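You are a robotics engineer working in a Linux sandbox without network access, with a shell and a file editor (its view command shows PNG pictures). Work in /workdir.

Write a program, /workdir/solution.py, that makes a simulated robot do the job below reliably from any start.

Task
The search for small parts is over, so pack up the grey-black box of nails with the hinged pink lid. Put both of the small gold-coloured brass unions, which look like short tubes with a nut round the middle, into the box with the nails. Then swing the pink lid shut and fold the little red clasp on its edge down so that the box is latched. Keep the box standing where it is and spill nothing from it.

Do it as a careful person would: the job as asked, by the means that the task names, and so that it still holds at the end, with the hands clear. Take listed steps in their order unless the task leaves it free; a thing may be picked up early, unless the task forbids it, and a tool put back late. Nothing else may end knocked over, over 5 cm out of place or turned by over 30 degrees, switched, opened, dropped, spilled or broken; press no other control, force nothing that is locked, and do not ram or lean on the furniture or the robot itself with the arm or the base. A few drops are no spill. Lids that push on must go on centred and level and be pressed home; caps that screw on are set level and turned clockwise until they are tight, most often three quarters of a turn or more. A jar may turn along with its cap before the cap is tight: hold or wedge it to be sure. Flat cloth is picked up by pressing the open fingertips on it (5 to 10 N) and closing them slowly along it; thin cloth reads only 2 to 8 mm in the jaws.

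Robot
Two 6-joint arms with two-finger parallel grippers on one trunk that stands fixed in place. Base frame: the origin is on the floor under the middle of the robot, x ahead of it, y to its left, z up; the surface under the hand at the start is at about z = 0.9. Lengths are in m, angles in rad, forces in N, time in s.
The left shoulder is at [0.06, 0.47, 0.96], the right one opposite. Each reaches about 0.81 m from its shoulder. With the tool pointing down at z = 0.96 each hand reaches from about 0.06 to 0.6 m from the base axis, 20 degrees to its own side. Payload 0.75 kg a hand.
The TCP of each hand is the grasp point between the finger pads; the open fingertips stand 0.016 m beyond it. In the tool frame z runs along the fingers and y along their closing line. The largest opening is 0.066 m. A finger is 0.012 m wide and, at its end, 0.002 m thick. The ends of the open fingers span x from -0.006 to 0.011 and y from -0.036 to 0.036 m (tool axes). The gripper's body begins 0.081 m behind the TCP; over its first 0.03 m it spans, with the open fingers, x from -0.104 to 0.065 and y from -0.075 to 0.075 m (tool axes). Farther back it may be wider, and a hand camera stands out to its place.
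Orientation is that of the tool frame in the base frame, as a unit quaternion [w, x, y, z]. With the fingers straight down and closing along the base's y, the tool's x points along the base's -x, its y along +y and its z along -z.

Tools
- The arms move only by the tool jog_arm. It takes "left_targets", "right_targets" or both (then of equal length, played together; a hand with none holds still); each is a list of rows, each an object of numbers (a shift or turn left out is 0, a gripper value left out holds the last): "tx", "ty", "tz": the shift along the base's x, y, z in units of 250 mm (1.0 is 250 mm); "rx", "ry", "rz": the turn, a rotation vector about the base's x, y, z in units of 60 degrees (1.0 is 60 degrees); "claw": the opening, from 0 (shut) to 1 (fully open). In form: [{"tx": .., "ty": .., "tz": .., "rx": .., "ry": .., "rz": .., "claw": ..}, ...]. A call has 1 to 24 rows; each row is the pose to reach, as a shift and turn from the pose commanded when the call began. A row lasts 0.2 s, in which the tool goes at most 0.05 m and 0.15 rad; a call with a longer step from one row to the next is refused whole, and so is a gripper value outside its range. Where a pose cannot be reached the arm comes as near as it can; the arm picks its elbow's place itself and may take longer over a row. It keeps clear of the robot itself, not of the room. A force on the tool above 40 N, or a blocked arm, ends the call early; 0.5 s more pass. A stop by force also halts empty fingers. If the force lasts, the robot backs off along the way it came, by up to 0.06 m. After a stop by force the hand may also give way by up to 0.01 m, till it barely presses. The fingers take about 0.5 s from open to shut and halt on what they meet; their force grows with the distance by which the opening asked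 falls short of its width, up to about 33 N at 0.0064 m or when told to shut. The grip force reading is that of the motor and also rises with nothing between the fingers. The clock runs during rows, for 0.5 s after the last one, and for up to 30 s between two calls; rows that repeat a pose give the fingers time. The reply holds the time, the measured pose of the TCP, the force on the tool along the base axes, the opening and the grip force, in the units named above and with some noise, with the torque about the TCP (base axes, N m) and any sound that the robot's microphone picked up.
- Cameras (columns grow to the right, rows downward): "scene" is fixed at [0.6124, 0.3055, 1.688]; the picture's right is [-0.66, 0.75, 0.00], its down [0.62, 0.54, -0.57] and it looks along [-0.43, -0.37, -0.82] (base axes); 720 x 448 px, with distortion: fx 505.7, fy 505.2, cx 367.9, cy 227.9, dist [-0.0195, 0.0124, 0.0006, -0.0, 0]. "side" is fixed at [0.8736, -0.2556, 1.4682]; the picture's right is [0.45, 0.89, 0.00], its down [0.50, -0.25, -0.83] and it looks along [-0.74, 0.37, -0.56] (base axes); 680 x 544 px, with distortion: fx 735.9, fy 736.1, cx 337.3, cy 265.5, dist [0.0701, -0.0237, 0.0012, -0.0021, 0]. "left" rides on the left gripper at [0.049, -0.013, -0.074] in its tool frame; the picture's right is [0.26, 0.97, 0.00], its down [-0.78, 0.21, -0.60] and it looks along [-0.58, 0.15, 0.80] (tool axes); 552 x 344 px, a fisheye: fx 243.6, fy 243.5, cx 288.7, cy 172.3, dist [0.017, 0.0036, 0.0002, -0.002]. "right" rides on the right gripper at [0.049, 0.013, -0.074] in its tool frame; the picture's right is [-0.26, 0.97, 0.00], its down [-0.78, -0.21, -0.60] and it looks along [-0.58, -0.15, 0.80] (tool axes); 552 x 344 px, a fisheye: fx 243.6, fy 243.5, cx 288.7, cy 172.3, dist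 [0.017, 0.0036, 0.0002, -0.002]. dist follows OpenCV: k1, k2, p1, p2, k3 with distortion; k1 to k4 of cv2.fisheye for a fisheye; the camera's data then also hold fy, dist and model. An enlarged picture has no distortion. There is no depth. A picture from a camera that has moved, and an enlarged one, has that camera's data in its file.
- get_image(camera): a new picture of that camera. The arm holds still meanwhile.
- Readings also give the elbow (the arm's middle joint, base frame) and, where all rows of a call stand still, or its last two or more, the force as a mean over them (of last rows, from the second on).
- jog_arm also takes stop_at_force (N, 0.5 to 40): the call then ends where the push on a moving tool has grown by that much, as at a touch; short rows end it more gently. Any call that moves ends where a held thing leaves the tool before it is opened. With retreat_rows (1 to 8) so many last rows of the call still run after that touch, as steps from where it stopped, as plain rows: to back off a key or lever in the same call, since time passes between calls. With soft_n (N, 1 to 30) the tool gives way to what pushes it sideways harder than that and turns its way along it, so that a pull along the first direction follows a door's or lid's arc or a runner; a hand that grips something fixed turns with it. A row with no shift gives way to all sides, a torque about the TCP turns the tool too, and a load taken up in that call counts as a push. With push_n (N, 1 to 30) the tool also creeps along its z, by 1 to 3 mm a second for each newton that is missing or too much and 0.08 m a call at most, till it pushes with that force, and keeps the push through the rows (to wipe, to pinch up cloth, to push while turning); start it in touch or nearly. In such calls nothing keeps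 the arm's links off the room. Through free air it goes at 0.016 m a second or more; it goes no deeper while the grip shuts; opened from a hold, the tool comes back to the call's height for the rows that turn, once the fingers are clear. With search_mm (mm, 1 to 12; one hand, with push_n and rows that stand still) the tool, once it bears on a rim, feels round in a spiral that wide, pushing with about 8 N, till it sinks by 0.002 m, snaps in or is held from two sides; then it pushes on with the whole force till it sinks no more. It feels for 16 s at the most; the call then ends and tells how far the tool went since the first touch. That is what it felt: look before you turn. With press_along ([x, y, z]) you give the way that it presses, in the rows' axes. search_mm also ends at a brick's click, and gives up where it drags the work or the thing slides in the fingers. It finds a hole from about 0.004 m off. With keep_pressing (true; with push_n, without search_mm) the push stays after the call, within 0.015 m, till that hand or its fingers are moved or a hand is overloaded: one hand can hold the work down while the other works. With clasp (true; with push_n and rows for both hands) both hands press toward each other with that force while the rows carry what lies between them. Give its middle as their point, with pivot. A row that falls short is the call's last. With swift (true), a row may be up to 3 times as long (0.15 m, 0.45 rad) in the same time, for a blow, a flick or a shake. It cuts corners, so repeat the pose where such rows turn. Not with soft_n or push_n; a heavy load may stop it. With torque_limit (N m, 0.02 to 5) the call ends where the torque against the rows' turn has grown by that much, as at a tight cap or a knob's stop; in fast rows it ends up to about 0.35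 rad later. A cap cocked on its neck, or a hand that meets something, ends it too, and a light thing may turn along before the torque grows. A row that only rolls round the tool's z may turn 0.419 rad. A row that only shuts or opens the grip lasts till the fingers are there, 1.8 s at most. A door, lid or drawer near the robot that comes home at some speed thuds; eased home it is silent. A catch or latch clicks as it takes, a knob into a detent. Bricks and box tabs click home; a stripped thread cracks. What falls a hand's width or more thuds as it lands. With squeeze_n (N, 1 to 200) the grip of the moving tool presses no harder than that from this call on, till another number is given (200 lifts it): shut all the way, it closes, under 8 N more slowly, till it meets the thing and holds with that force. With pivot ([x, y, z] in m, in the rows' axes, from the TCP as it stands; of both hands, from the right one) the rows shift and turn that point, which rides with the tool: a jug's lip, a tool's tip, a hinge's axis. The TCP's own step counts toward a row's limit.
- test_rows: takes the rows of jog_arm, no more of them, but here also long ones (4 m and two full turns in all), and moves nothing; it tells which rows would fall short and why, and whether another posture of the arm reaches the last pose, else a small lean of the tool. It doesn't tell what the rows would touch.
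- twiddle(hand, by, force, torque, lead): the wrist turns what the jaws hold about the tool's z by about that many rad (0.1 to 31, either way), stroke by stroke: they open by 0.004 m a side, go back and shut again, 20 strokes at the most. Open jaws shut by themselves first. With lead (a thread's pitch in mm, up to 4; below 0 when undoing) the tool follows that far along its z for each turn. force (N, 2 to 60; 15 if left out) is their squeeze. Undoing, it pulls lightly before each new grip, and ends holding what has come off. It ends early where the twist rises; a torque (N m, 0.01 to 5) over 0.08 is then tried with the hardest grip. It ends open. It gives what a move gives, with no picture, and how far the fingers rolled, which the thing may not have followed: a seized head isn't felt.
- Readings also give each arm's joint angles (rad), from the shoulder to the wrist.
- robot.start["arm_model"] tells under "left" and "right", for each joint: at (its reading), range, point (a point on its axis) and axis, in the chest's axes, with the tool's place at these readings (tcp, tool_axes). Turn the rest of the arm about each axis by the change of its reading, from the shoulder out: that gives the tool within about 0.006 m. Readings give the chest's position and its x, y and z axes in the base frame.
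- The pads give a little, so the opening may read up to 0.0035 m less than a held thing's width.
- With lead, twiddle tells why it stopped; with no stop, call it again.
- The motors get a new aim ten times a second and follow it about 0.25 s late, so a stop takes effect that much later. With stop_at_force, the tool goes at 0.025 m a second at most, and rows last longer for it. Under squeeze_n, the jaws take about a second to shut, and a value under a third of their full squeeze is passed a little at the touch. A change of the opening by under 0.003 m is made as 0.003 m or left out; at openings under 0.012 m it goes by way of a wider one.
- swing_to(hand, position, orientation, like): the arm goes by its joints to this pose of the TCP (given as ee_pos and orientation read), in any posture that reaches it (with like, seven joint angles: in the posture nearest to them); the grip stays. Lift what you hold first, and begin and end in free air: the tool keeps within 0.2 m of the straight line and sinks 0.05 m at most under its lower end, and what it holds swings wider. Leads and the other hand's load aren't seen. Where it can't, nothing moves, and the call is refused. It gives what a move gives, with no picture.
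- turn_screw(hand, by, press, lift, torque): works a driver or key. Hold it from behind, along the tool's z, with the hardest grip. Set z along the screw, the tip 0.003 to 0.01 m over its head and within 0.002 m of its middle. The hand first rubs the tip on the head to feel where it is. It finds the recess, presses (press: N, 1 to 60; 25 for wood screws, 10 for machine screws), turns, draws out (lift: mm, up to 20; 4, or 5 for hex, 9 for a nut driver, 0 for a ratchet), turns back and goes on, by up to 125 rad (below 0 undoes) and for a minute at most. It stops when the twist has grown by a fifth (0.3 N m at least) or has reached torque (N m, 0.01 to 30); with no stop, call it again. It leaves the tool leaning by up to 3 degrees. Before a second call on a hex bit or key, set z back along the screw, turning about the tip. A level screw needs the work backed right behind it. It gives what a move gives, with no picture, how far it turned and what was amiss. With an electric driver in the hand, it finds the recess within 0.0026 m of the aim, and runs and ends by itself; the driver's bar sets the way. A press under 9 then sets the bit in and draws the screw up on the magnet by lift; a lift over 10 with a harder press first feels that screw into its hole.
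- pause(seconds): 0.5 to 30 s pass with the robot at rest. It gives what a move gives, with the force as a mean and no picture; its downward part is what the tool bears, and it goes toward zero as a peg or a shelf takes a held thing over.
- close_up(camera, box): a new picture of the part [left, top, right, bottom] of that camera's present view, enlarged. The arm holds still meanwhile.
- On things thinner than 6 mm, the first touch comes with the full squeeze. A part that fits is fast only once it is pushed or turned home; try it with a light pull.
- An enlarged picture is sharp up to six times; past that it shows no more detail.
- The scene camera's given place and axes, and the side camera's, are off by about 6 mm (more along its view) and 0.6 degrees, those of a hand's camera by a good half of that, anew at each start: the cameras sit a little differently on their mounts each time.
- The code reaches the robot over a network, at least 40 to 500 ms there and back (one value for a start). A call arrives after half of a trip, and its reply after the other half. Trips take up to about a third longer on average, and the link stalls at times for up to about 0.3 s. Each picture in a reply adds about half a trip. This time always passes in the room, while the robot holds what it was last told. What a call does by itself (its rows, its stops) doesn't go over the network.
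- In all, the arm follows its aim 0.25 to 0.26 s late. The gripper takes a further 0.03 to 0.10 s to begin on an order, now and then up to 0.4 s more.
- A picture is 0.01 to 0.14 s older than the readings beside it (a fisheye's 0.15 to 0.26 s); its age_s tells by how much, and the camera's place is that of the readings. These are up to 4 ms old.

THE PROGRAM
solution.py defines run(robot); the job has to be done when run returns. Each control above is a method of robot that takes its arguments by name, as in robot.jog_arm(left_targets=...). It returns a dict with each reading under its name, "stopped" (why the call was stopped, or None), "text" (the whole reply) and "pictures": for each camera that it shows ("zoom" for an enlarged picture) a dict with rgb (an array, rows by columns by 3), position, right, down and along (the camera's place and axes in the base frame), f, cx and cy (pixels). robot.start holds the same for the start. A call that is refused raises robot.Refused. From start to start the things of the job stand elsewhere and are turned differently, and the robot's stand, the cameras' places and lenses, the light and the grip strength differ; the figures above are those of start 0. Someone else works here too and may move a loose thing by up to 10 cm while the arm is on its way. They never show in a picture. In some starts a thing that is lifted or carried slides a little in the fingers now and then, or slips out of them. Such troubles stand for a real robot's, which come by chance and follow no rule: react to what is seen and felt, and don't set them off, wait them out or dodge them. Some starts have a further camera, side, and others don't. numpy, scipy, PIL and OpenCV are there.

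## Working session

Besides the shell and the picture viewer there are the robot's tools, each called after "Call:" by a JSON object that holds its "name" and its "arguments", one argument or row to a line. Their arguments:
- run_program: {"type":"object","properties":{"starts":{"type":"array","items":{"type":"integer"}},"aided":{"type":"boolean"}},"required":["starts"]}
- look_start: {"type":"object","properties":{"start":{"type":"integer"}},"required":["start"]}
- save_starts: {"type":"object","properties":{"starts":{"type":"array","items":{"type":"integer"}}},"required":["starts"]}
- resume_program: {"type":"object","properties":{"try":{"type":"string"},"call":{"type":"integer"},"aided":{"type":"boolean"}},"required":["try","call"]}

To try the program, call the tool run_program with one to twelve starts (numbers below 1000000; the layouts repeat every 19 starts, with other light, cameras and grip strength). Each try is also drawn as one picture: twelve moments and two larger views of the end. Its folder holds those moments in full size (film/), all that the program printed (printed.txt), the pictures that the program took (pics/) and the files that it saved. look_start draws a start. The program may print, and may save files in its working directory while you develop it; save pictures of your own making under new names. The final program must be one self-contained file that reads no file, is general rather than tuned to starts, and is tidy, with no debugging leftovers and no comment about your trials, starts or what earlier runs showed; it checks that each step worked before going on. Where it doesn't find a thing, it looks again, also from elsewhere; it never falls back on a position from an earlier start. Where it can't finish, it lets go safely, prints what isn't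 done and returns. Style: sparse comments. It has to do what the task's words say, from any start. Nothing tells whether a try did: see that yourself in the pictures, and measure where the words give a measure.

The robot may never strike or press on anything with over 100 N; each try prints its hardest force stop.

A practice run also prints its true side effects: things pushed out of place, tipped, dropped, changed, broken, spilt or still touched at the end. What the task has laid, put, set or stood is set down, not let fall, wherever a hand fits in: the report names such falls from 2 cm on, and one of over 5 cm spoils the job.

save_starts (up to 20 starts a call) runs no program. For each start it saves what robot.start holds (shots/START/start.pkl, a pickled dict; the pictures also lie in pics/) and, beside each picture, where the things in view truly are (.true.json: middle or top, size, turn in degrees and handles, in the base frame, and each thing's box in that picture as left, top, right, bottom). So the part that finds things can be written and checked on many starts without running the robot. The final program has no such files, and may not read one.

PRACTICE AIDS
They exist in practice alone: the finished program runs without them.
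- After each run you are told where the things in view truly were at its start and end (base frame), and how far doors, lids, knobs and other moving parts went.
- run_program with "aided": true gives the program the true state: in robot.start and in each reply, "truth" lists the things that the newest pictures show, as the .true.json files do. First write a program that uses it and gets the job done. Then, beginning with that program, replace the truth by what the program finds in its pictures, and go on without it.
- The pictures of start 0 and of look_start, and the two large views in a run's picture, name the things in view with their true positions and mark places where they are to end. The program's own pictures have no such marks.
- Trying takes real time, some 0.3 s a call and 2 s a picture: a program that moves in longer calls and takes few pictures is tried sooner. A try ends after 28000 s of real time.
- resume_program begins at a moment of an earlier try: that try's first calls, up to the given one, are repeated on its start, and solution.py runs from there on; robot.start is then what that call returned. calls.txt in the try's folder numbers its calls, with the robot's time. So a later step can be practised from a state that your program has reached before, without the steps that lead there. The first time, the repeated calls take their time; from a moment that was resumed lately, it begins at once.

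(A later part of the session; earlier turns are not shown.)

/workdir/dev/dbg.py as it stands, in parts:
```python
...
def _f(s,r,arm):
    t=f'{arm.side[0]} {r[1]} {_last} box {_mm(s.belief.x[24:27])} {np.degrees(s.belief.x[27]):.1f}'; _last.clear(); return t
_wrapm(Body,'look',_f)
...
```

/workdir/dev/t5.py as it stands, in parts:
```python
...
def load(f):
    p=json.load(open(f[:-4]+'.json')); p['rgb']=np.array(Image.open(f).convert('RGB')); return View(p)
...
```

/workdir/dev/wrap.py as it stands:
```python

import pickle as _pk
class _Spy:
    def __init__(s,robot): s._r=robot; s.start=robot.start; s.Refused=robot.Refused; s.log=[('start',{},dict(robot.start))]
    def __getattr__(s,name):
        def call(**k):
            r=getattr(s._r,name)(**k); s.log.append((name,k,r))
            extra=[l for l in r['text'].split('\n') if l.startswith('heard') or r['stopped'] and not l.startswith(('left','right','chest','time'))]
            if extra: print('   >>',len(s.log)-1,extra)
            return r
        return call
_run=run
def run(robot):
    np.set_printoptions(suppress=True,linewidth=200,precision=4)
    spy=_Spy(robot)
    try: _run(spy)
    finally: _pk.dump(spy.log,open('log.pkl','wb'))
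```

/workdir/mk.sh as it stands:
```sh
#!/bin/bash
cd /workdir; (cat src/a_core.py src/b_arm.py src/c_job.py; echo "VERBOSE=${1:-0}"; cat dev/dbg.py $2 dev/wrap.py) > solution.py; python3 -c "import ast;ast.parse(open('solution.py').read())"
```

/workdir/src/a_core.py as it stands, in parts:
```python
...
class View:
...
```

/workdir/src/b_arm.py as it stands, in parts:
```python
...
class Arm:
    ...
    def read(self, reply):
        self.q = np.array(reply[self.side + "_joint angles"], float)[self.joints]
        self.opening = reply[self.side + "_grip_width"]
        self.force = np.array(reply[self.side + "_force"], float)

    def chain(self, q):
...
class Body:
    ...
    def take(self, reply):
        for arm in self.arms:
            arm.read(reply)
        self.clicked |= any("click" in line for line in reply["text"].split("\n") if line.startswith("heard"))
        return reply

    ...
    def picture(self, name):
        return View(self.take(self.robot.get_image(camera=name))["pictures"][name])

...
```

```bash
cd /workdir && cat src/c_job.py
```

```text
# ---------------------------------------------------------------- the job

def cheapest(options, extra_cost):
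    """The option with the lowest total, from (cost, option) pairs; extra_cost is slow and never negative."""
    best, lowest = None, np.inf
    for cost, option in sorted(options, key=lambda pair: pair[0]):
        if cost >= lowest:
            break
        cost += extra_cost(option)
        if cost < lowest:
            best, lowest = option, cost
    return best, lowest


def leaning(arm, p, yaw, tilt):
    """A hand that points down, tilted away from its shoulder; at yaw 0 its camera faces the shoulder."""
    sideways = unit(np.cross(UP, p - arm.base))
    return rot(-sideways * tilt) @ frame(-UP, rot(UP * yaw) @ sideways)


class Job(Body):
    def __init__(self, robot):
        super().__init__(robot)
        self.inside, self.delivered = [], 0

    def hand_points(self, p, R, opening):
        return [self.belief.to_box(p + points @ R.T) for points in (np.vstack(finger_points(opening)), PALM)]

    def crowding(self, poses, opening, gap=gap_to_box):
        """Cost of the hand's nearness to the bench and the box; infinite if it would touch."""
        worst = 0.0
        for p, R in poses:
            fingers, palm = self.hand_points(p, R, opening)
            room = min(gap(fingers, self.lid_angle), gap_to_box(palm, self.lid_angle) - 0.006, palm[:, 2].min() - 0.018)
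            if room < 0.003:
                return np.inf
            worst = max(worst, 100 * (0.014 - room))
        return worst

    def nearest_arm(self, p):
        return min(self.arms, key=lambda arm: np.linalg.norm(arm.shoulder - p))

    def other(self, arm):
        return self.arms[arm is self.arms[0]]

    def in_box(self, p, margin=0.0):
        return np.all(np.abs(self.belief.to_box(p)[:2]) < BODY[:2] - margin)

    # Finding things

    def viewpoint(self, arm, target, distance, closing=None):
        options = []
        for yaw, tilt in itertools.product(np.radians(range(-120, 121, 15)), np.radians(range(0, 51, 5))):
            R = leaning(arm, target, yaw, tilt)
            off = 0.1 * abs(yaw) if closing is None else 1 - R[:, 1] @ closing
            options.append((tilt + off, (target - distance * R[:, 2], R)))
        return cheapest(options, lambda pose: arm.strain([pose]) + self.crowding([pose], MAX_OPENING))[0]

    def find_box(self, views=()):
        views = list(views) + [self.picture(name) for name in self.fixed]
        for angle in (self.lid_angle, LID_OPEN):
            found = locate_box(views, self.bench, angle)
            if found is not None:
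                x, y, yaw = found
                if angle == 0 and np.cos(yaw - self.belief.x[27]) < 0:
                    yaw += np.pi
                self.belief.put_box(x, y, yaw)
                return True
        return False

    def study_box(self, arm, distance=0.13, ahead=0.015):
        """Looks at the box from above, and searches for it anew if it is not where it was."""
        self.park(self.other(arm))
        for attempt in range(4):
            target = self.belief.to_base([ahead, 0, 0.03])
            pose = self.viewpoint(arm, target, distance + 0.025 * attempt, self.belief.box()[1] @ Y)
            if pose is not None:
                self.travel(arm, *pose, MAX_OPENING, tolerance=None)
                view, found = self.look(arm)
                if found:
                    return view
            if attempt == 0:
                self.belief.box_may_have_moved(0.008)
            else:
                self.park(arm)
                self.find_box()
        raise Trouble(f"the {arm.side} hand's camera cannot make out the box")

    def count_inside(self, arm):
        view = self.study_box(arm, ahead=0.0)
        self.inside = [s.middle for s in gold_spots(view, self.bench + 0.018) if self.in_box(s.middle, 0.002)]

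    def loose_spots(self, view, doubt):
        spots = [s for s in gold_spots(view, self.bench + 0.006) if s.doubt < doubt and not self.in_box(s.middle)]
        return [s for s in spots if np.linalg.norm(s.middle - self.belief.box()[0]) < 0.5]

    def leads(self):
        """Places where a union may lie: first by the fixed cameras, then by a sweep with the hands."""
        self.park(*self.arms)
        spots = [s for name in self.fixed for s in self.loose_spots(self.picture(name), 3)]
        yield from sorted(spots, key=lambda s: s.doubt + 3 * np.linalg.norm(s.middle - self.belief.box()[0]))
        for y, x in itertools.product((0.17, -0.17, 0, 0.33, -0.33), (-0.05, 0.11)):
            target = self.belief.box()[0] + [x, y, 0]
            arm = self.nearest_arm(target)
            pose = self.viewpoint(arm, target, 0.2, Y)
            if pose is not None:
                self.park(self.other(arm))
                self.travel(arm, *pose, MAX_OPENING, tolerance=None)
                yield from self.loose_spots(self.look(arm)[0], 2)

    def spot_near(self, arm, p, within):
        spots = [s for s in self.loose_spots(self.look(arm)[0], 2.5) if np.linalg.norm(s.middle - p) < within]
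        return min(spots, key=lambda s: np.linalg.norm(s.middle - p) + 0.01 * s.doubt, default=None)

    def find_union(self):
        tried = []
        for lead in self.leads():
            arm = self.nearest_arm(lead.middle)
            pose = self.viewpoint(arm, lead.middle, 0.11)
            if pose is None or any(np.linalg.norm(lead.middle - p) < 0.015 for p in tried):
                continue
            tried.append(lead.middle)
            self.park(self.other(arm))
            self.travel(arm, *pose, MAX_OPENING, tolerance=None)
            spot = self.spot_near(arm, lead.middle, 0.14)
            if spot is not None and spot.doubt < 1.5:
                return spot
        return None

    # The unions

    def grasp_poses(self, spot, R):
        z = R[:, 2]
        p = spot.middle + 0.0045 * z / -z[2]
        p[2] = self.bench + 0.0015 + 0.005 * abs(R[2, 0]) + 0.012 * abs(R[2, 1])
        return (p + z * (self.bench + CARRY_HEIGHT - p[2]) / z[2], R), (p, R)

    def plan_grasp(self, spot, current=None):
        options = []
        for arm, quarter, skew, tilt, lean, spare in itertools.product(
                self.arms, range(4), (0, 0.2, -0.2), np.radians(range(-45, 21, 5)), (0, 0.12, -0.12), (0.022, 0.012)):
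            R = frame(-UP, rot(UP * (quarter * np.pi / 2 + skew)) @ spot.axis) @ rot(Y * tilt) @ rot(X * lean)
            lengthwise = quarter % 2 == 0
            cost = tilt ** 2 + 0.7 * lengthwise + 1.5 * abs(skew) + 4 * abs(lean) + 60 * (0.022 - spare)
            if current is not None:
                cost += 0.5 * np.linalg.norm(R - current.pose()[1]) if arm is current else 1.5
            if np.linalg.norm(spot.middle - 0.216 * R[:, 2] - arm.shoulder) < 0.575:
                options.append((cost, (arm, R, spare + (UNION_LENGTH if lengthwise else UNION_WIDTH))))

        def extra_cost(option):
            arm, R, opening = option
            hover, low = self.grasp_poses(spot, R)
            cost = self.crowding([hover] + between(hover, low, 0.02), opening)
            return cost + arm.strain([hover, low]) if cost < np.inf else cost

        return cheapest(options, extra_cost)[0]

    def pick(self, spot):
        """Returns the arm that holds the union, or None."""
        arm = None
        for _ in range(4):
            plan = self.plan_grasp(spot, arm)
            if plan is None:
                raise Trouble("a union lies where no hand can take it")
            arm, R, opening = plan
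            self.park(self.other(arm))
            hover = self.grasp_poses(spot, R)[0]
            self.travel(arm, *hover, opening)
            before, spot = spot, self.spot_near(arm, spot.middle, 0.14)
            if spot is None:
                return None
            if np.linalg.norm(spot.middle - before.middle) < 0.008 and abs(spot.axis @ before.axis) > 0.97:
                break
        else:
            return None
        hover, low = self.grasp_poses(spot, R)
        near = (low[0] + 0.3 * (hover[0] - low[0]), R)
        if self.move(arm, [hover, near], 0.01, 0.002) and self.move(arm, [low], 0.004, free=False):
            for _ in range(2):
                if np.linalg.norm(arm.pose()[0] - low[0]) > 0.002:
                    arm.assume(arm.aim + 0.8 * (arm.q - arm.solve(*low, arm.q)))
                    self.move(arm, [low], 0.004, free=False)
            self.grip(arm, 0)
            if self.holds(arm) and self.move(arm, [hover], 0.008, 0.004) and self.holds(arm):
                return arm
        self.let_go(arm, opening)
        return None

    def holds(self, arm):
        return 0.004 < arm.opening < UNION_LENGTH + 0.005

    def let_go(self, arm, opening):
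        self.grip(arm, opening)
        p, R = arm.pose()
        rise = self.bench + CARRY_HEIGHT + 0.01 - p[2]
        if rise > 0:
            self.move(arm, [(p + R[:, 2] * rise / R[2, 2], R)], 0.01)

    def plan_drop(self, arm):
        """A low way from here into the box that passes beside the lid."""
        (p0, R0), belief = arm.pose(), self.belief
        x0, y0, _ = belief.to_box(p0)
        beside = np.sign(y0) * (BODY[1] + 0.045)
        routes = ((0, []), (0.2, [[0, beside, CARRY_HEIGHT]]),
                  (0.4, [[x0, beside, CARRY_HEIGHT], [0, beside, CARRY_HEIGHT]]),
                  (5, [[x0, y0, 0.09], [0, 0, 0.09]]))
        options = []
        for y in (-0.035, 0.035):
            p = belief.to_base([-0.004, y, 0.019])
            taken = sum(max(0, 0.045 - np.linalg.norm((p - q)[:2])) for q in self.inside)
            for yaw, tilt in itertools.product(np.radians(range(-150, 151, 15)), np.radians(range(0, 41, 5))):
                R = leaning(arm, p, yaw, tilt)
                for detour, vias in routes:
                    cost = 200 * taken + 2 * abs(y - y0) + detour + tilt ** 2 + 0.5 * np.linalg.norm(R - R0)
                    options.append((cost, (p, R, vias)))

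        def poses(option):
            p, R, vias = option
            points = [belief.to_base(via) for via in vias] + [p + R[:, 2] * (self.bench + CARRY_HEIGHT - p[2]) / R[2, 2]]
            spin = rotvec(R @ R0.T) / len(points)
            return [(point, rot(spin * (i + 1)) @ R0) for i, point in enumerate(points)] + [(p, R)]

        def extra_cost(option):
            way = [(p0, R0)] + poses(option)
            if arm.strain(way[-1:]) == np.inf:
                return np.inf
            way = [pose for a, b in zip(way, way[1:]) for pose in between(a, b, 0.02, 0.3)]
            cost = self.crowding(way, arm.opening + 0.012, gap_to_lid)
            return cost + arm.strain([(p0, R0)] + way) if cost < np.inf else cost

        option = cheapest(options, extra_cost)[0]
        return option and poses(option)

    def deliver(self, arm):
        way, width = self.plan_drop(arm), arm.opening
        if way is None:
            p, R = arm.pose()
            self.move(arm, [(p - UP * (p[2] - self.bench - 0.006), R)], 0.006, free=False)
            self.let_go(arm, width + 0.012)
            raise Trouble("there is no way to carry a union into the box")
        if self.move(arm, way[:-1], 0.015, 0.004) and self.holds(arm):
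            self.move(arm, way[-1:], 0.005, free=False)
        self.delivered += bool(self.in_box(arm.pose()[0], 0.012))
        self.let_go(arm, width + 0.012)

    def pack(self):
        for _ in range(10):
            if len(self.inside) >= 2:
                return
            spot = self.find_union()
            if spot is None:
                break
            arm = self.pick(spot)
            if arm is not None:
                self.deliver(arm)
                self.count_inside(arm)
        if len(self.inside) < 2 and (spot is not None or self.delivered < 2):
            raise Trouble(f"only {len(self.inside)} of the two unions got into the box")

    # The lid

    def lid_sweep(self, side, dip, swing):
        """Poses and openings that take one end of the lid loosely between the fingers and carry it over."""
        box_R = self.belief.box()[1]
        inward = rot(UP * swing * side) @ (-side * Y)
        z, raised = inward * np.cos(dip) - UP * np.sin(dip), inward * np.sin(dip) + UP * np.cos(dip)
        level = side * np.cross(raised, z) * -1
        # Bearing of the working fingertip from the hinge, roll, opening, and which finger works.
        keys = np.array([[196, 50, 0.052, 1], [140, 30, 0.042, 1], [95, 0, 0.032, 1], [55, -15, 0.032, -1], [7, -50, 0.052, -1]])
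        poses, openings = [], []
        for s in np.linspace(0, len(keys) - 1, 33):
            bearing, roll, opening, finger = (np.interp(s, range(len(keys)), column) for column in keys.T)
            apart = level * np.cos(np.radians(roll)) - raised * np.sin(np.radians(roll))
            tip = swung(HINGE - 0.067 * X, np.radians(bearing)) + side * Y * (BODY[1] - 0.011)
            poses.append((self.belief.to_base(tip - finger * apart * opening / 2), box_R @ frame(z, side * apart)))
            openings.append(opening)
        return poses, openings, box_R @ (side * Y)

    def plan_lid(self):
        options = [(abs(dip - 0.75) + abs(swing), (arm, side, dip, swing)) for arm, side, dip, swing
                   in itertools.product(self.arms, (1, -1), (0.65, 0.75, 0.85), (0, 0.2, -0.2, 0.4))]
        return cheapest(options, lambda option: option[0].strain(self.lid_sweep(*option[1:])[0][::4]))[0]

    def shut_lid(self):
        for _ in range(3):
            plan = self.plan_lid()
            if plan is None:
                break
            arm = plan[0]
            self.study_box(arm)
            poses, openings, outward = self.lid_sweep(*plan[1:])
            (p, R), (p1, R1) = poses[0], poses[-1]
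            self.travel(arm, p + 0.045 * outward + 0.015 * UP, R, openings[0], 0.003)
            self.lid_touched = True
            if self.move(arm, [(p + 0.02 * outward, R)], 0.008, 0.002) and self.move(arm, [(p, R)], 0.005):
                path = [arm.q]
                for pose in poses:
                    q = arm.solve(*pose, path[-1])
                    path.append(path[-1] if q is None else q)
                if self.follow({arm: path[1:]}, claws=[opening / MAX_OPENING for opening in openings]):
                    self.move(arm, [(p1, R1)], 0.004, 0.002)
            p, R = arm.pose()
            self.move(arm, [(p + 0.018 * outward, R)], 0.003)
            self.move(arm, [(p + 0.045 * outward + 0.015 * UP, R)])
            self.belief.box_may_have_moved(0.004)
            self.study_box(arm, ahead=0.0)
            if self.lid_angle == 0:
                return
        raise Trouble("the lid is not shut")

    # The clasp

    def plan_press(self, arm, point, push, least_lean):
        """Orientation of shut fingers whose very tip presses on this point of the box, and their offset from it."""
        box_R, fingers = self.belief.box()[1], np.vstack(finger_points(0))
        side = np.sign((arm.base - self.other(arm).base) @ box_R[:, 1])
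        options = []
        for ahead, aside, roll in itertools.product(*map(np.radians, (range(20, 51, 5), range(10, 56, 5), range(0, 360, 15)))):
            R = frame(push * np.tan(ahead) - side * Y * np.tan(aside) - UP, X) @ rot(UP * roll)
            points = fingers @ R.T
            ends = points[fingers[:, 2] == 0]
            lead = ends[ends @ push > (ends @ push).max() - 0.0015].mean(0)
            lead += push * ((ends - lead) @ push).max()
            higher = points[points[:, 2] > lead[2] + 0.012] - lead
            lean = np.arctan2(-higher @ push, higher[:, 2]).min()
            if lean > least_lean:
                cost = (1 + R[2, 2]) + 0.5 * abs(R[:, 0] @ push) + 0.5 * (lean - least_lean)
                options.append((cost, (box_R @ R, box_R @ lead)))

        def extra_cost(option):
            pose = (self.belief.to_base(point) - option[1], option[0])
            cost = self.crowding([pose], 0, lambda *_: np.inf)
            return cost + 2 * arm.strain([pose]) if cost < np.inf else cost

        return cheapest(options, extra_cost)

    def press_clasp(self, height):
        """One hand backs the box up from behind while the other folds the clasp and presses it home."""
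        front, back = np.array([-BODY[0] - 0.003, 0, height]), np.array([BODY[0], 0, height])
        plans = [(arm, self.plan_press(arm, front, X, 0.25), self.plan_press(self.other(arm), back, -X, 0.08))
                 for arm in self.arms]
        pusher, (pushing, cost), (backing, more) = min(plans, key=lambda plan: plan[1][1] + plan[2][1])
        if cost + more == np.inf:
            raise Trouble("the hands cannot reach both the clasp and the back of the box")
        backer = self.other(pusher)
        plan = {pusher: pushing, backer: backing}

        def at(arm, point):
            return self.belief.to_base(point) - plan[arm][1], plan[arm][0]

        self.study_box(pusher, ahead=-0.01)
        self.study_box(backer, ahead=0.0)
        self.travel(backer, *at(backer, back + [0.018, 0, 0.045]), 0)
        self.move(backer, [at(backer, back + 0.007 * X)], 0.008, 0.002)
        self.move(backer, [at(backer, back + 0.001 * X)], 0.003)
        arc = [CLASP + rot(Y * angle) @ [-0.003, 0, -0.017] for angle in np.radians([85, 60, 40, 20])]
        self.travel(pusher, *at(pusher, arc[0] + 0.025 * UP), 0)
        self.move(pusher, [at(pusher, arc[0] + 0.005 * UP)], 0.008, 0.002)
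        self.clicked = False
        self.move(pusher, [at(pusher, point) for point in arc + [front - 0.005 * X]], 0.003, free=False)
        goals = {pusher: pusher.solve(*at(pusher, front + 0.004 * X), pusher.q),
                 backer: backer.solve(*at(backer, back - 0.003 * X), backer.q)}
        for _ in range(14):
            if self.clicked or max(np.linalg.norm(arm.force) for arm in goals) > 36:
                break
            if not self.drive({arm: [arm.aim + s * (goal - arm.q) for s in (0.3, 0.6, 0.9)] for arm, goal in goals.items()}):
                break
            self.note()
        self.drive({arm: [arm.aim + s * (arm.q - arm.aim) for s in np.linspace(0.15, 1, 7)] for arm in goals})
        self.follow({pusher: pusher.path([at(pusher, front + [-0.03, 0, 0.005]), at(pusher, front + [-0.035, 0, 0.06])], 0.008),
                     backer: backer.path([at(backer, back + [0.025, 0, 0.005]), at(backer, back + [0.025, 0, 0.06])], 0.008)})
        self.belief.box_may_have_moved(0.006)
        return pusher

    def note(self):
        pass

    def latch(self):
        for height in (0.024, 0.022, 0.026):
            arm = self.press_clasp(height)
            self.study_box(arm, 0.1, -0.03)
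            if self.clicked:
                return
        raise Trouble("the clasp is not latched")

    def work(self):
        self.park(*self.arms)
        if not self.find_box([View(self.robot.start["pictures"][name]) for name in self.fixed]):
            raise Trouble("the box was not found")
        for arm in self.arms:
            self.study_box(arm, 0.18)
        self.pack()
        self.shut_lid()
        self.latch()


def run(robot):
    job = Job(robot)
    try:
        job.work()
        print("Both unions are in the box, and the box is shut and latched.")
    except Trouble as trouble:
        print("Not finished:", trouble)
    job.park(*job.arms)
```

```bash
cd /workdir && cat src/a_core.py
```

```text
"""Packs the two brass unions into the nail box, shuts its lid and latches the clasp."""
import itertools
from collections import namedtuple

import cv2
import numpy as np
from scipy.ndimage import map_coordinates
from scipy.spatial.transform import Rotation

X, Y, UP = np.eye(3)
BENCH = 0.9

# Box frame: origin on the bench under the middle of the box, x toward the hinge.
BODY = np.array([0.0446, 0.1025, 0.034])
HINGE = np.array([0.046, 0.0, 0.035])
CLASP = np.array([-0.0445, 0.0, 0.044])
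LID_OPEN = np.radians(166)
UNION_LENGTH, UNION_WIDTH = 0.024, 0.013
CARRY_HEIGHT = 0.048

# Hand poses are those of the point between the fingertips, TIP in the tool frame.
TIP = np.array([0.004, 0.0, 0.016])
MAX_OPENING = 0.066
FRICTION_LAG = np.array([0.0025, 0.0185, 0.006, 0.003, 0.0035, 0.002])

Spot = namedtuple("Spot", "middle axis doubt")


class Trouble(Exception):
    pass


def unit(v):
    v = np.asarray(v, float)
    return v / np.linalg.norm(v, axis=-1, keepdims=True)


def rot(v):
    return cv2.Rodrigues(np.asarray(v, float))[0]


def rotvec(R):
    return Rotation.from_matrix(R).as_rotvec()


def frame(z, y):
    z = unit(z)
    y = unit(y - z * np.dot(y, z))
    return np.column_stack([np.cross(y, z), y, z])


def between(a, b, step, turn=0.1):
    """Poses from a (left out) to b."""
    shift, spin = b[0] - a[0], rotvec(b[1] @ a[1].T)
    n = int(max(np.linalg.norm(shift) / step, np.linalg.norm(spin) / turn)) + 1
    return [(a[0] + shift * i / n, rot(spin * i / n) @ a[1]) for i in range(1, n + 1)]


# ---------------------------------------------------------------- shapes

def rounded(half_x, half_y, radius, z, shift=0.0):
    angle = (np.arange(4)[:, None] + np.linspace(0, 1, 6)) * np.pi / 2
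    x = np.array([[1], [-1], [-1], [1]]) * (half_x - radius) + radius * np.cos(angle)
    y = np.array([[1], [1], [-1], [-1]]) * (half_y - radius) + radius * np.sin(angle)
    return np.column_stack([x.ravel() + shift, y.ravel(), np.full(x.size, z)])


def swung(points, angle):
    return (points - HINGE) @ rot(Y * angle).T + HINGE


def outline(points, eye):
    """Samples of a convex body's silhouette, with their tangents and outward directions."""
    middle = points.mean(0)
    local = (points - eye) @ frame(middle - eye, unit([0.1, 1, 0.2]))
    hull = points[cv2.convexHull((1000 * local[:, :2] / local[:, 2:]).astype(np.float32), returnPoints=False).ravel()]
    sides = np.roll(hull, -1, 0) - hull
    ends = np.r_[0, np.cumsum(np.linalg.norm(sides, axis=1))]
    along = np.arange(0.002, ends[-1], 0.004)
    k = np.searchsorted(ends, along) - 1
    samples = hull[k] + unit(sides[k]) * (along - ends[k])[:, None]
    return np.stack([samples, unit(sides[k]), unit(samples - middle)])


def box_edges(eye, lid_angle):
    lid = np.vstack([rounded(0.044, 0.103, 0.0123, 0.0368, 0.0012), rounded(0.044, 0.103, 0.0123, 0.0468, 0.0012),
                     rounded(0.0428, 0.1018, 0.0111, 0.048, 0.0012)])
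    lid = outline(swung(lid, lid_angle), eye)
    if lid_angle == 0:
        return lid
    rim = outline(rounded(BODY[0], BODY[1], 0.0125, BODY[2]), eye)
    return np.concatenate([lid[:, lid[0, :, 0] > HINGE[0] + 0.01], rim[:, rim[0, :, 0] < HINGE[0] - 0.01]], 1)


def finger_edges(opening):
    """The edges of both fingertips as the hand camera sees them, measured from TIP."""
    back, across = np.linspace(0.002, 0.03, 14), np.linspace(0.0015, 0.0085, 6)
    lines = [([0.0049, 0.0016, 0], [0.204, 0.425, -1], [1, 1, 0.6], back),
             ([-0.0051, 0, 0], [-0.357, 0.099, -1], [-1, -1, 0], back),
             ([-0.0051, 0, 0], X, [0, -1, 1], across)]
    rows = [(start + Y * opening / 2 + t * np.array(way), unit(way), unit(out))
            for start, way, out, steps in lines for t in steps]
    one = np.array(rows).transpose(1, 0, 2)
    return np.concatenate([one, one * [1, -1, 1]], 1)


def finger_points(opening, grow=0.0):
    """Points on the outside of each finger, measured from TIP."""
    back = np.array([0, 0.004, 0.009, 0.015, 0.022, 0.03, 0.04, 0.05, 0.062, 0.074])
    knots = [0, 0.035, 0.05, 0.074]
    low = np.interp(back, knots, [-0.005, -0.018, -0.024, -0.028]) - grow
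    high = np.interp(back, knots, [0.005, 0.012, 0.022, 0.032]) + grow
    outer = np.interp(back, knots, [0.0016, 0.017, 0.022, 0.023]) + grow
    one = np.vstack([np.column_stack([x, opening / 2 + y, grow - back])
                     for x in (low, high) for y in (0 * back - grow, outer)])
    return one, one * [1, -1, 1]


PALM = np.array([[x, side * y, z] for side in (1, -1) for z in (-0.092, -0.127)
                 for x, y in ((-0.108, 0.03), (-0.07, 0.03), (-0.03, 0.04), (-0.024, 0.075), (0.028, 0.075), (0.035, 0.04))]
                + [[x, side * 0.025, z] for side in (1, 0, -1) for x, z in ((0.045, -0.08), (0.066, -0.092), (0.06, -0.115))])


def gap_to(points, low, high):
    outside = np.maximum(low - points, points - high)
    return (np.linalg.norm(np.maximum(outside, 0), axis=1) + np.minimum(outside.max(1), 0)).min()


def gap_to_lid(points, lid_angle):
    shut = swung(points, -lid_angle)
    return min(gap_to(shut, [-0.044, -0.103, 0.036], [0.046, 0.103, 0.048]),
               gap_to(shut, [-0.067, -0.013, 0.03], [-0.044, 0.013, 0.046]))


def gap_to_box(points, lid_angle):
    return min(gap_to(points, BODY * [-1, -1, 0], BODY), gap_to_lid(points, lid_angle))


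# ---------------------------------------------------------------- seeing

class View:
    def __init__(self, picture):
        self.rgb = picture["rgb"].astype(np.float32)
        self.p = np.array(picture["position"], float)
        axes = np.column_stack([picture["right"], picture["down"], picture["along"]])
        self.R = Rotation.from_matrix(axes).as_matrix()
        self.f = np.array([picture["f"], picture.get("fy", picture["f"])], float)
        self.c = np.array([picture["cx"], picture["cy"]], float)
        self.fisheye = picture.get("model") == "fisheye"
        self.dist = np.array(picture.get("dist", np.zeros(5)), float)
        self.hidden = np.zeros(self.rgb.shape[:2], np.uint8)

    def pixels(self, local):
        x, y, z = np.moveaxis(local, -1, 0)
        d = self.dist
        if self.fisheye:
            r = np.hypot(x, y) + 1e-12
            t = np.arctan2(r, z)
            k = t * np.polyval([d[3], d[2], d[1], d[0], 1], t * t) / r
            return np.stack([x * k, y * k], -1) * self.f + self.c
        x, y = x / np.maximum(z, 1e-3), y / np.maximum(z, 1e-3)
        r2 = np.minimum(x * x + y * y, 1.5)
        k = np.polyval([d[4], d[1], d[0], 1], r2)
        return np.stack([x * k + 2 * d[2] * x * y + d[3] * (r2 + 2 * x * x),
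                         y * k + 2 * d[3] * x * y + d[2] * (r2 + 2 * y * y)], -1) * self.f + self.c

    def project(self, points):
        return self.pixels((points - self.p) @ self.R)

    def rays(self, uv):
        K = np.array([[self.f[0], 0, self.c[0]], [0, self.f[1], self.c[1]], [0, 0, 1]])
        undo = cv2.fisheye.undistortPoints if self.fisheye else cv2.undistortPoints
        xy = undo(np.array(uv, float).reshape(-1, 1, 2), K, self.dist).reshape(-1, 2)
        return unit(np.column_stack([xy, np.ones(len(xy))])) @ self.R.T

    def colours(self, blur):
        return np.moveaxis(cv2.GaussianBlur(self.rgb, (0, 0), blur), -1, 0)

    def pink(self):
        r, g, b = self.colours(1)
        return (r > 150) & (r - g > 0.07 * r) & (r - g < 0.5 * r) & (np.abs(g - b) < 0.12 * r)

    def share(self, mask, points):
        """The part of these points, among those in sight, that falls on the mask."""
        uv = self.project(points)
        in_sight = sample(self.hidden, uv, 0, 1) == 0
        return sample(mask.astype(np.uint8), uv, 0)[in_sight].sum() / (in_sight.sum() + 3)

    def bright_red(self):
        return (3 * self.rgb[..., 0] - self.rgb[..., 1] - self.rgb[..., 2]) / 8

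    def dark(self):
        return -self.rgb.mean(2) / 2.5


def sample(image, uv, order=1, outside=0.0):
    return map_coordinates(image, [uv[..., 1], uv[..., 0]], order=order, cval=outside)


class EdgeFit:
    """Finds the camera's pose from a model's edges, as a shift and turn from a guess."""

    def __init__(self, view, image, edges, p, R, spread):
        self.view, self.edges, self.p, self.R, self.spread = view, edges, p, R, spread
        self.image = cv2.GaussianBlur(image, (0, 0), 0.7)

    def pixels(self, points, d):
        return self.view.pixels((points - self.p - d[:3]) @ (rot(d[3:]) @ self.R))

    def lines(self, d):
        points, along, out = self.edges(self.p + d[:3])
        uv = self.pixels(points, d)
        tangent = unit(self.pixels(points + 1e-4 * along, d) - uv)
        normal = tangent[:, ::-1] * [1, -1]
        normal *= np.sign(np.sum((self.pixels(points + 1e-4 * out, d) - uv) * normal, 1))[:, None]
        return points, uv, tangent, normal

    def guesses(self, count):
        points, _, _, normal = (a[::2] for a in self.lines(np.zeros(6)))
        d = np.random.default_rng(0).standard_normal((count, 6)) @ np.linalg.cholesky(self.spread).T
        d *= np.linspace(0, 1.8, count)[:, None] ** 0.3
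        uv = self.view.pixels((points - self.p - d[:, None, :3]) @ (Rotation.from_rotvec(d[:, 3:]).as_matrix() @ self.R))
        slopes = np.gradient(cv2.GaussianBlur(self.image, (0, 0), 2.0))
        gy, gx = (sample(g * (self.view.hidden == 0), uv, 0) for g in slopes)
        score = np.clip(-gx * normal[:, 0] - gy * normal[:, 1], -0.5, 1.5).sum(1)
        return d[np.argsort(-score)[:5]]

    def measure(self, d, reach):
        points, uv, tangent, normal = self.lines(d)
        steps = np.arange(-reach - 1, reach + 1.1, 0.5)
        across = uv[:, None] + steps[:, None] * normal[:, None]
        profile = sum(sample(self.image, across + k * tangent[:, None]) for k in (-1.5, 0, 1.5)) / 3
        hidden = sample(self.view.hidden, across, 0, 1) > 0
        drop = -np.gradient(profile, 0.5, axis=1) * ~hidden
        k = 1 + np.argmax((drop * np.exp(-0.5 * (steps / (reach + 1)) ** 2))[:, 1:-1], 1)
        a, b, c = (drop[np.arange(len(k)), k + i] for i in (-1, 0, 1))
        offset = steps[k] + 0.5 * np.clip(0.5 * (a - c) / np.minimum(a - 2 * b + c, -1e-6), -1, 1)
        visible = ~hidden[:, len(steps) // 2]
        ok = visible & (b > 1)
        return points[ok], (uv + offset[:, None] * normal)[ok], normal[ok], visible.sum()

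    def refine(self, d):
        prior = np.linalg.inv(self.spread)
        for reach in (7, 5, 3, 2, 2):
            points, uv, normal, visible = self.measure(d, reach)
            scale = max(0.6, reach / 3)
            for _ in range(3):
                miss = [np.sum((self.pixels(points, d + e) - uv) * normal, 1) for e in 1e-5 * np.eye(7, 6, -1)]
                J = (np.array(miss[1:]) - miss[0]).T / 1e-5
                weight = 0.25 / (1 + (miss[0] / scale) ** 2) ** 2 / scale ** 2
                H = J.T @ (J * weight[:, None]) + prior
                d = d - np.linalg.solve(H, J.T @ (weight * miss[0]) + prior @ d)
        return int((np.abs(miss[0]) < 1).sum()), visible, d, np.linalg.inv(H)

    def best(self):
        return max((self.refine(d) for d in self.guesses(8000)), key=lambda fit: fit[0])


class Belief:
    """Kalman filter over each arm's joint offsets and camera mount, and the pose of the box."""

    ARM = [0.015, 0.025, 0.03, 0.035, 0.045, 0.045] + [0.004] * 3 + [0.007] * 3

    def __init__(self):
        self.x = np.r_[np.zeros(26), BENCH, 0.0]
        self.P = np.diag(np.square(self.ARM * 2 + [0, 0, 0.004, 0]))

    def box(self, x=None):
        x = self.x if x is None else x
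        return x[24:27], rot(UP * x[27])

    def to_base(self, points):
        p, R = self.box()
        return p + np.asarray(points, float) @ R.T

    def to_box(self, points):
        p, R = self.box()
        return (points - p) @ R

    def loosen(self, where, by):
        self.P[where, where] += np.square(by)

    def box_may_have_moved(self, by):
        self.loosen([24, 25, 27], [by, by, 6 * by])

    def put_box(self, x, y, yaw):
        self.x[[24, 25, 27]] = x, y, yaw
        self.box_may_have_moved(0.01)

    def fit(self, view, image, edges, camera, slack, least):
        """Fits the edges from camera(x), the camera's pose in their frame, and learns from a good fit."""
        p, R = camera(self.x)

        def shift(x):
            p2, R2 = camera(x)
            return np.r_[p2 - p, rotvec(R2 @ R.T)]

        A = np.column_stack([shift(self.x + e) / 1e-5 for e in 1e-5 * np.eye(len(self.x))])
        known = A @ self.P @ A.T
        spread = known + np.diag(np.square(np.repeat(slack, 3)))
        good, visible, d, after = EdgeFit(view, image, edges, p, R, spread).best()
        if good < max(least, 0.6 * visible) or d @ np.linalg.solve(spread, d) > 40:
            return False
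        wanted = known @ np.linalg.solve(spread, d)
        for _ in range(2):
            self.x = self.x + self.P @ A.T @ np.linalg.solve(known, wanted - shift(self.x))
        gain = self.P @ A.T @ np.linalg.inv(spread)
        self.P = self.P - gain @ (spread - after) @ gain.T
        return True


def locate_box(views, bench, lid_angle):
    """Rough x, y and yaw of the box, from the pink of its lid and the rust of its nails."""
    cell, half = 0.004, 42
    grid = np.stack(np.meshgrid(np.arange(0, 0.85, cell), np.arange(-0.7, 0.7, cell), indexing="ij"), -1)
    pink, rust = np.zeros((2,) + grid.shape[:2], np.float32)
    for view in views:
        (r, g, b), is_pink = view.colours(1), view.pink()
        is_rust = (r > b + 2) & (r > g) & (r > 70) & ~is_pink
        for layer, mask, z in ((pink, is_pink, 0.045), (rust, is_rust, 0.018)):
            uv = view.project(np.dstack([grid, np.full(grid.shape[:2], bench + z)]))
            layer += sample(mask.astype(np.float32), uv)
    patch = np.stack(np.mgrid[-half:half + 1, -half:half + 1], -1) * cell
    lid_x = swung(UP * 0.042, lid_angle)[0]
    best = (0, None)
    for yaw in np.radians(np.arange(-180, 180, 3)):
        u, v = np.moveaxis(patch @ rot(UP * yaw)[:2, :2], -1, 0)
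        off_lid = np.maximum(np.abs(u - lid_x) - 0.044, np.abs(v) - 0.103)
        lid, body = off_lid < 0, (np.abs(u) < 0.04) & (np.abs(v) < 0.1)
        shape = lid - 0.5 * (~lid & (off_lid < 0.02))
        score = (cv2.matchTemplate(np.minimum(pink, 1.2), shape.astype(np.float32), cv2.TM_CCORR) / lid.sum()
                 + 0.2 * cv2.matchTemplate(np.minimum(rust, 1), body.astype(np.float32), cv2.TM_CCORR) / body.sum())
        i, j = np.unravel_index(score.argmax(), score.shape)
        if score[i, j] > max(best[0], 0.4):
            best = (score[i, j], (*grid[i + half, j + half], yaw))
    return best[1]


def gold_spots(view, height):
    """Union-sized patches of brass, taken to lie at this height."""
    r, g, b = view.colours(0.7)
    warm = (r + g) / 2
    gold = (warm - b > 0.26 * warm + 6) & (g > 0.65 * r) & (g < 1.1 * r)
    joined = cv2.morphologyEx(gold.astype(np.uint8), cv2.MORPH_CLOSE, np.ones((5, 5), np.uint8))
    count, labels, stats, centres = cv2.connectedComponentsWithStats(joined)
    spots = []
    for k in range(1, count):
        ray = view.rays(centres[k])[0]
        if ray[2] > -0.35 or stats[k, 4] < 10:
            continue
        depth = (height - view.p[2]) / ray[2]
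        area = stats[k, 4] * (depth / view.f[0]) ** 2
        if not 6e-5 < area < 5e-4:
            continue
        patch = labels == k
        richness = np.percentile(1 - b[patch] / warm[patch], 80)
        rays = view.rays(np.argwhere(patch)[:, ::-1])
        flat = rays * (depth / (rays @ ray))[:, None] - ray * depth
        _, sizes, axes = np.linalg.svd(flat - flat.mean(0), full_matrices=False)
        length, width = sizes[:2] * np.sqrt(12 / len(flat))
        if richness > 0.4 and 0.01 < length < 0.034 and 0.005 < width < 0.02:
            size = 2 * int(0.012 * view.f[0] / depth) + 3
            around = (cv2.dilate(patch.astype(np.uint8), np.ones((size, size), np.uint8)) > 0) & ~patch
            doubt = 10 * max(0, 0.55 - richness) + 3 * np.mean(g[around] > 130) + abs(np.log(area / 2.5e-4))
            spots.append(Spot(view.p + ray * depth, unit(np.cross(np.cross(ray, axes[0]), UP)), doubt))
    return spots
```

```bash
cd /workdir && python3 - <<'E'
import pickle
L=pickle.load(open('runs/008_start0/log.pkl','rb'))
seen=set()
for n,k,r in L:
    if n not in seen:
        seen.add(n); print(n,list(r.keys())); print(r.get('text','')[:900]); print('---')
        if n=='get_image':
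            for c,p in r['pictures'].items(): print(c,{a:b for a,b in p.items() if a!='rgb'})
E
ls runs
```

```text
002_start0
003_start0
004_start0
005_start0
006_start0
007_start0
008_start0
008_start13
008_start4
009_start4
010_start0Traceback (most recent call last):
  File "<stdin>", line 4, in <module>
ValueError: not enough values to unpack (expected 3, got 2)
```

```bash
cd /workdir && python3 - <<'E'
import pickle
L=pickle.load(open('runs/010_start0/log.pkl','rb'))
seen=set()
for n,k,r in L:
    if n not in seen:
        seen.add(n); print(n,list(r.keys())); print(r.get('text','')[:900]); print('---')
        if n=='get_image':
            for c,p in r['pictures'].items(): print(c,{a:b for a,b in p.items() if a!='rgb'})
E
```

```text
start ['stopped', 'text', 'time', 'left_ee_pos', 'left_orientation', 'left_force', 'left_torque', 'left_grip_width', 'left_finger_force', 'left_joint angles', 'left_elbow', 'right_ee_pos', 'right_orientation', 'right_force', 'right_torque', 'right_grip_width', 'right_finger_force', 'right_joint angles', 'right_elbow', 'chest position', 'chest axes', 'pictures', 'arm_model']
time: 0.0
left_ee_pos: [0.271, 0.104, 1.1334]
left_orientation: [-0.003, 0.001, 1.0, 0.005]
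left_force: [0.5, -0.1, 0.1]
left_torque: [-0.03, -0.03, -0.01]
left_grip_width: 0.0661
left_finger_force: 0.0
left_joint angles: [1.047, 0.29, 0.0, 0.932, 0.0, 1.932, 1.045]
left_elbow: [0.1307, 0.3461, 1.2299]
right_ee_pos: [0.2629, -0.1224, 1.1557]
right_orientation: [-0.002, 0.001, 1.0, -0.004]
right_force: [0.0, 1.4, -0.8]
right_torque: [0.0, -0.06, -0.01]
right_grip_width: 0.0661
right_finger_force: 0.1
right_joint angles: [1.042, 0.237, 0.0, 0.929, 0.0, 1.984, 1.042]
right_elbow: [0.1251, -0.3591, 1.2371]
chest position: [0.0, 0.0, 0.9599]
chest axes: [[1.0, -0.0002, 0.0], [0.0002, 1.0, 0.0], [0.0, 0.0, 1.0]]
---
jog_arm ['stopped', 'text', 'time', 'left_ee_pos', 'left_orientation', 'left_force', 'left_torque', 'left_grip_width', 'left_finger_force', 'left_joint angles', 'left_elbow', 'right_ee_pos', 'right_orientation', 'right_force', 'right_torque', 'right_grip_width', 'right_finger_force', 'right_joint angles', 'right_elbow', "left joints allow a turn about the tool's z of", "right joints allow a turn about the tool's z of", 'chest position', 'chest axes', 'pictures']
time: 3.5
left_ee_pos: [0.2821, 0.3997, 1.1228]
left_orientation: [0.003, -0.001, 1.0, -0.008]
left_force: [11.6, -5.2, 8.5]
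left_torque: [0.07, -0.24, 0.09]
left_grip_width: 0.0661
left_finger_force: 0.1
left_joint angles: [0.295, -0.401, 0.0, 1.759, 0.014, 1.775, 0.298]
left_elbow: [0.0001, 0.4879, 1.2592]
right_ee_pos: [0.2841, -0.3989, 1.1218]
right_orientation: [0.0, 0.001, 1.0, 0.006]
right_force: [10.1, 4.8, 9.2]
right_torque: [-0.22, 0.38, -0.04]
right_grip_width: 0.0661
right_finger_force: 0.1
right_joint angles: [0.297, -0.391, 0.0, 1.756, 0.012, 1.775, 0.302]
right_elbow: [0.0031, -0.487, 1.2601]
left joints allow a turn about the tool's z of: [3.316, -2.618]
right joints allow a turn about the tool's z of: [2.618, -3.316]
chest position: [0.0, 0.0, 0.9599]
chest axes: [[1.0, 0.0, 0.0], [0.0, 1.0, 0.0], [0.0, 0.0, 1.0]]
---
get_image ['stopped', 'text', 'taken', 'pictures']
taken
---
scene {'position': array([0.6124, 0.3055, 1.688 ]), 'right': array([-0.6567,  0.7541,  0.    ]), 'down': array([ 0.622 ,  0.5416, -0.5655]), 'along': array([-0.4264, -0.3713, -0.8248]), 'f': 505.7, 'cx': 367.9, 'cy': 227.9, 'fy': 505.2, 'dist': array([-0.0195,  0.0124,  0.0006, -0.    ,  0.    ]), 'model': 'radial', 'age_s': 0.08}
```

```bash
cd /workdir && python3 - <<'E'
s=open('src/b_arm.py').read()
s=s.replace('''return View(self.take(self.robot.get_image(camera=name))["pictures"][name])''','''return View(self.robot.get_image(camera=name)["pictures"][name])''')
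open('src/b_arm.py','w').write(s)
s=open('dev/dbg.py').read()
s=s.replace('''    t=f'{arm.side[0]} {r[1]} {_last} box''','''    pc=[l for l in s.robot.log if l[0]=='get_image'][-1][2]['pictures'][arm.side]['position']; p,R=arm.chain(arm.q)[:2]
    t=f'{arm.side[0]} creep {np.linalg.norm(p+R@arm.mount[0]-pc)*1e3:.1f} {r[1]} {_last} box''')
open('dev/dbg.py','w').write(s)
E
./mk.sh 1
```

```text
(no output)
```

Call:
{"name": "run_program", "arguments": {
  "starts": [0]
}}

```text
start 0: the program crashed; ended at 226 s after 117 calls; force stops 0; side effects: blue disc tipped; nail box was pushed out of place; picture: runs/011_start0/film.png
truly, at the start (base frame, m): brass union middle [0.422, 0.201, 0.906], turned 118.0 degrees; nail box middle [0.359, -0.03, 0.917], turned -90.0 degrees; brass union middle [0.323, -0.183, 0.906], turned 96.0 degrees; nail box lid middle [0.454, -0.03, 0.935], turned to 166.0 degrees (shut 0.0, open 166.0); nail box clasp middle [0.507, -0.03, 0.953], turned to 60.0 degrees (shut 0.0, open 60.0); rusty nail middle [0.339, 0.034, 0.914], turned -65.0 degrees; rusty nail middle [0.343, 0.025, 0.917], turned -128.0 degrees; rusty nail middle [0.328, 0.032, 0.906], turned -88.0 degrees; rusty nail middle [0.359, 0.033, 0.916], turned 45.0 degrees; rusty nail middle [0.338, 0.03, 0.909], turned -124.0 degrees; rusty nail middle [0.352, 0.029, 0.913], turned 120.0 degrees; rusty nail middle [0.349, 0.029, 0.91], turned 67.0 degrees; rusty nail middle [0.339, 0.03, 0.906], turned 93.0 degrees; rusty nail middle [0.348, 0.027, 0.906], turned -85.0 degrees; rusty nail middle [0.366, 0.027, 0.913], turned -77.0 degrees; rusty nail middle [0.358, 0.029, 0.909], turned -106.0 degrees
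truly, at the end (base frame, m): nail box middle [0.351, -0.086, 0.917], turned -87.0 degrees; nail box lid middle [0.353, -0.086, 0.949], turned to 4.0 degrees (shut 0.0, open 166.0); nail box clasp middle [0.304, -0.089, 0.94], turned to 4.5 degrees (shut 0.0, open 60.0); counting scale tare button middle [0.584, -0.205, 0.919], slid to -0.0 (shut 0.0, open 0.002); teal wash tub middle [0.62, 0.05, 0.935], turned -90.0 degrees; counting scale middle [0.67, -0.15, 0.909], turned -90.0 degrees; wheel bearing box middle [0.615, -0.18, 0.72], turned -93.0 degrees; steel parts dish middle [0.65, -0.37, 0.921], turned -90.0 degrees
truly, parts that move: nail box lid turns from 0 (shut) to 166 (open) degrees: 166 at the start, -0 to 166 on the way, 4 at the end; nail box clasp turns from 0 (shut) to 60 (open) degrees: 60 at the start, 4.5 to 60 on the way, 4.5 at the end; vice jaw slides from 0 (shut) to 80 (open) mm: 0 at the start, 0 to 0 on the way, 0 at the end; vice screw bar turns from 0 (shut) to 200 (open) degrees: 0 at the start, 0 to 0 on the way, 0 at the end; counting scale tare button slides from 0 (shut) to 2 (open) mm: -0 at the start, -0 to -0 on the way, -0 at the end
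 False [(65, 68, 0.1), (65, 136, 16.2)] box [357.5 -33.8 899.8] -0.5
[85] move r to [-30.5 -35.2 203.9] err [ 0.5 -0.2  0.2] F [ 1.5  0.8 -8.1]
[86] look r creep 0.7 True [(68, 68, 0.1), (118, 127, 11.6)] box [349.2 -86.8 899.4] 3.8
[89] move l to [-35.2  59.9 142.6] err [ 0.3  0.6 -3.5] F [-1.8  1.4 -9.8]
[90] look l creep 1.2 True [(63, 68, 0.1), (104, 125, 1.3)] box [349.3 -86.6 899.7] 3.8
[93] move r to [ -7.4  -8.6 159.5] err [ 0.1  0.2 -2. ] F [-1.5  0.8 -9.2]
[94] look r creep 0.6 True [(65, 68, 0.1), (116, 125, 0.5)] box [349.2 -86.3 899.6] 3.7
[96] move r to [65.1  4.4 71. ] err [-0.5  0.1 -2. ] F [28.7 18.1  2.5]
[100] move r to [54.1  4.4 26. ] err [ 0.1 -0.3  1.1] F [-2.  -1.5  4.2]
[101] move r to [48.1  4.4 26. ] err [ 0.7  0.2 -5.8] F [24.5 14.  -2.1]
[105] move l to [-64.5  -4.5  70. ] err [-0.5 -0.4 -2.5] F [  4.3 -26.4   0.3]
[109] move l to [-64.5  -4.5  50. ] err [0.6 0.6 1.1] F [-2.1  6.8  2.9]
[110] move l to [-55.4  -4.5  23.5] err [ 0.4 -0.4 -0.6] F [-1.3 -5.   5.8]
    l [-55.6  -6.3  21.5] F [-6.3  3.5  3.8] 8 r [47.3  4.9 23.7] F [26.8 16.3  0.4] 31 False
    l [-53.6  -4.9  17.3] F [-9.9 16.7 -0.9] 19 r [47.   1.5 23.2] F [29.3 15.1 -0.4] 33 False
    l [-53.   -4.6  16.1] F [-9.3 -1.8  1.1] 10 r [47.7  1.  23.9] F [25.5 11.1 -3.1] 28 False
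    l [-52.4  -7.2  20.4] F [-13.2   3.2  -0.3] 14 r [48.6  1.1 25.1] F [22.2  7.5 -5.4] 24 False
    l [-52.4  -6.8  19.2] F [-12.5  -4.5  -2.1] 13 r [48.7  1.2 27.5] F [36.4 14.2 -3.5] 39 False
Not finished: the right arm cannot reach a pose that it needs
Traceback (most recent call last):
  File "solution.py", line 1055, in run
    try: _run(spy)
         ~~~~^^^^^
  File "solution.py", line 1012, in run
    job.park(*job.arms)
    ~~~~~~~~^^^^^^^^^^^
  File "solution.py", line 576, in park
    paths[arm] = self.overhead(arm, p, frame(-UP, Y))
                 ~~~~~~~~~~~~~^^^^^^^^^^^^^^^^^^^^^^^
  File "solution.py", line 547, in overhead
    path = arm.path([(p0 + UP * (level - p0[2]), R0)], 0.02) if p0[2] < level - 0.02 else [arm.q]
           ~~~~~~~~^^^^^^^^^^^^^^^^^^^^^^^^^^^^^^^^^^^^^^^^^
  File "solution.py", line 462, in path
    raise Trouble(f"the {self.side} arm cannot reach a pose that it needs")
<run_path>.Trouble: the right arm cannot reach a pose that it needs
```

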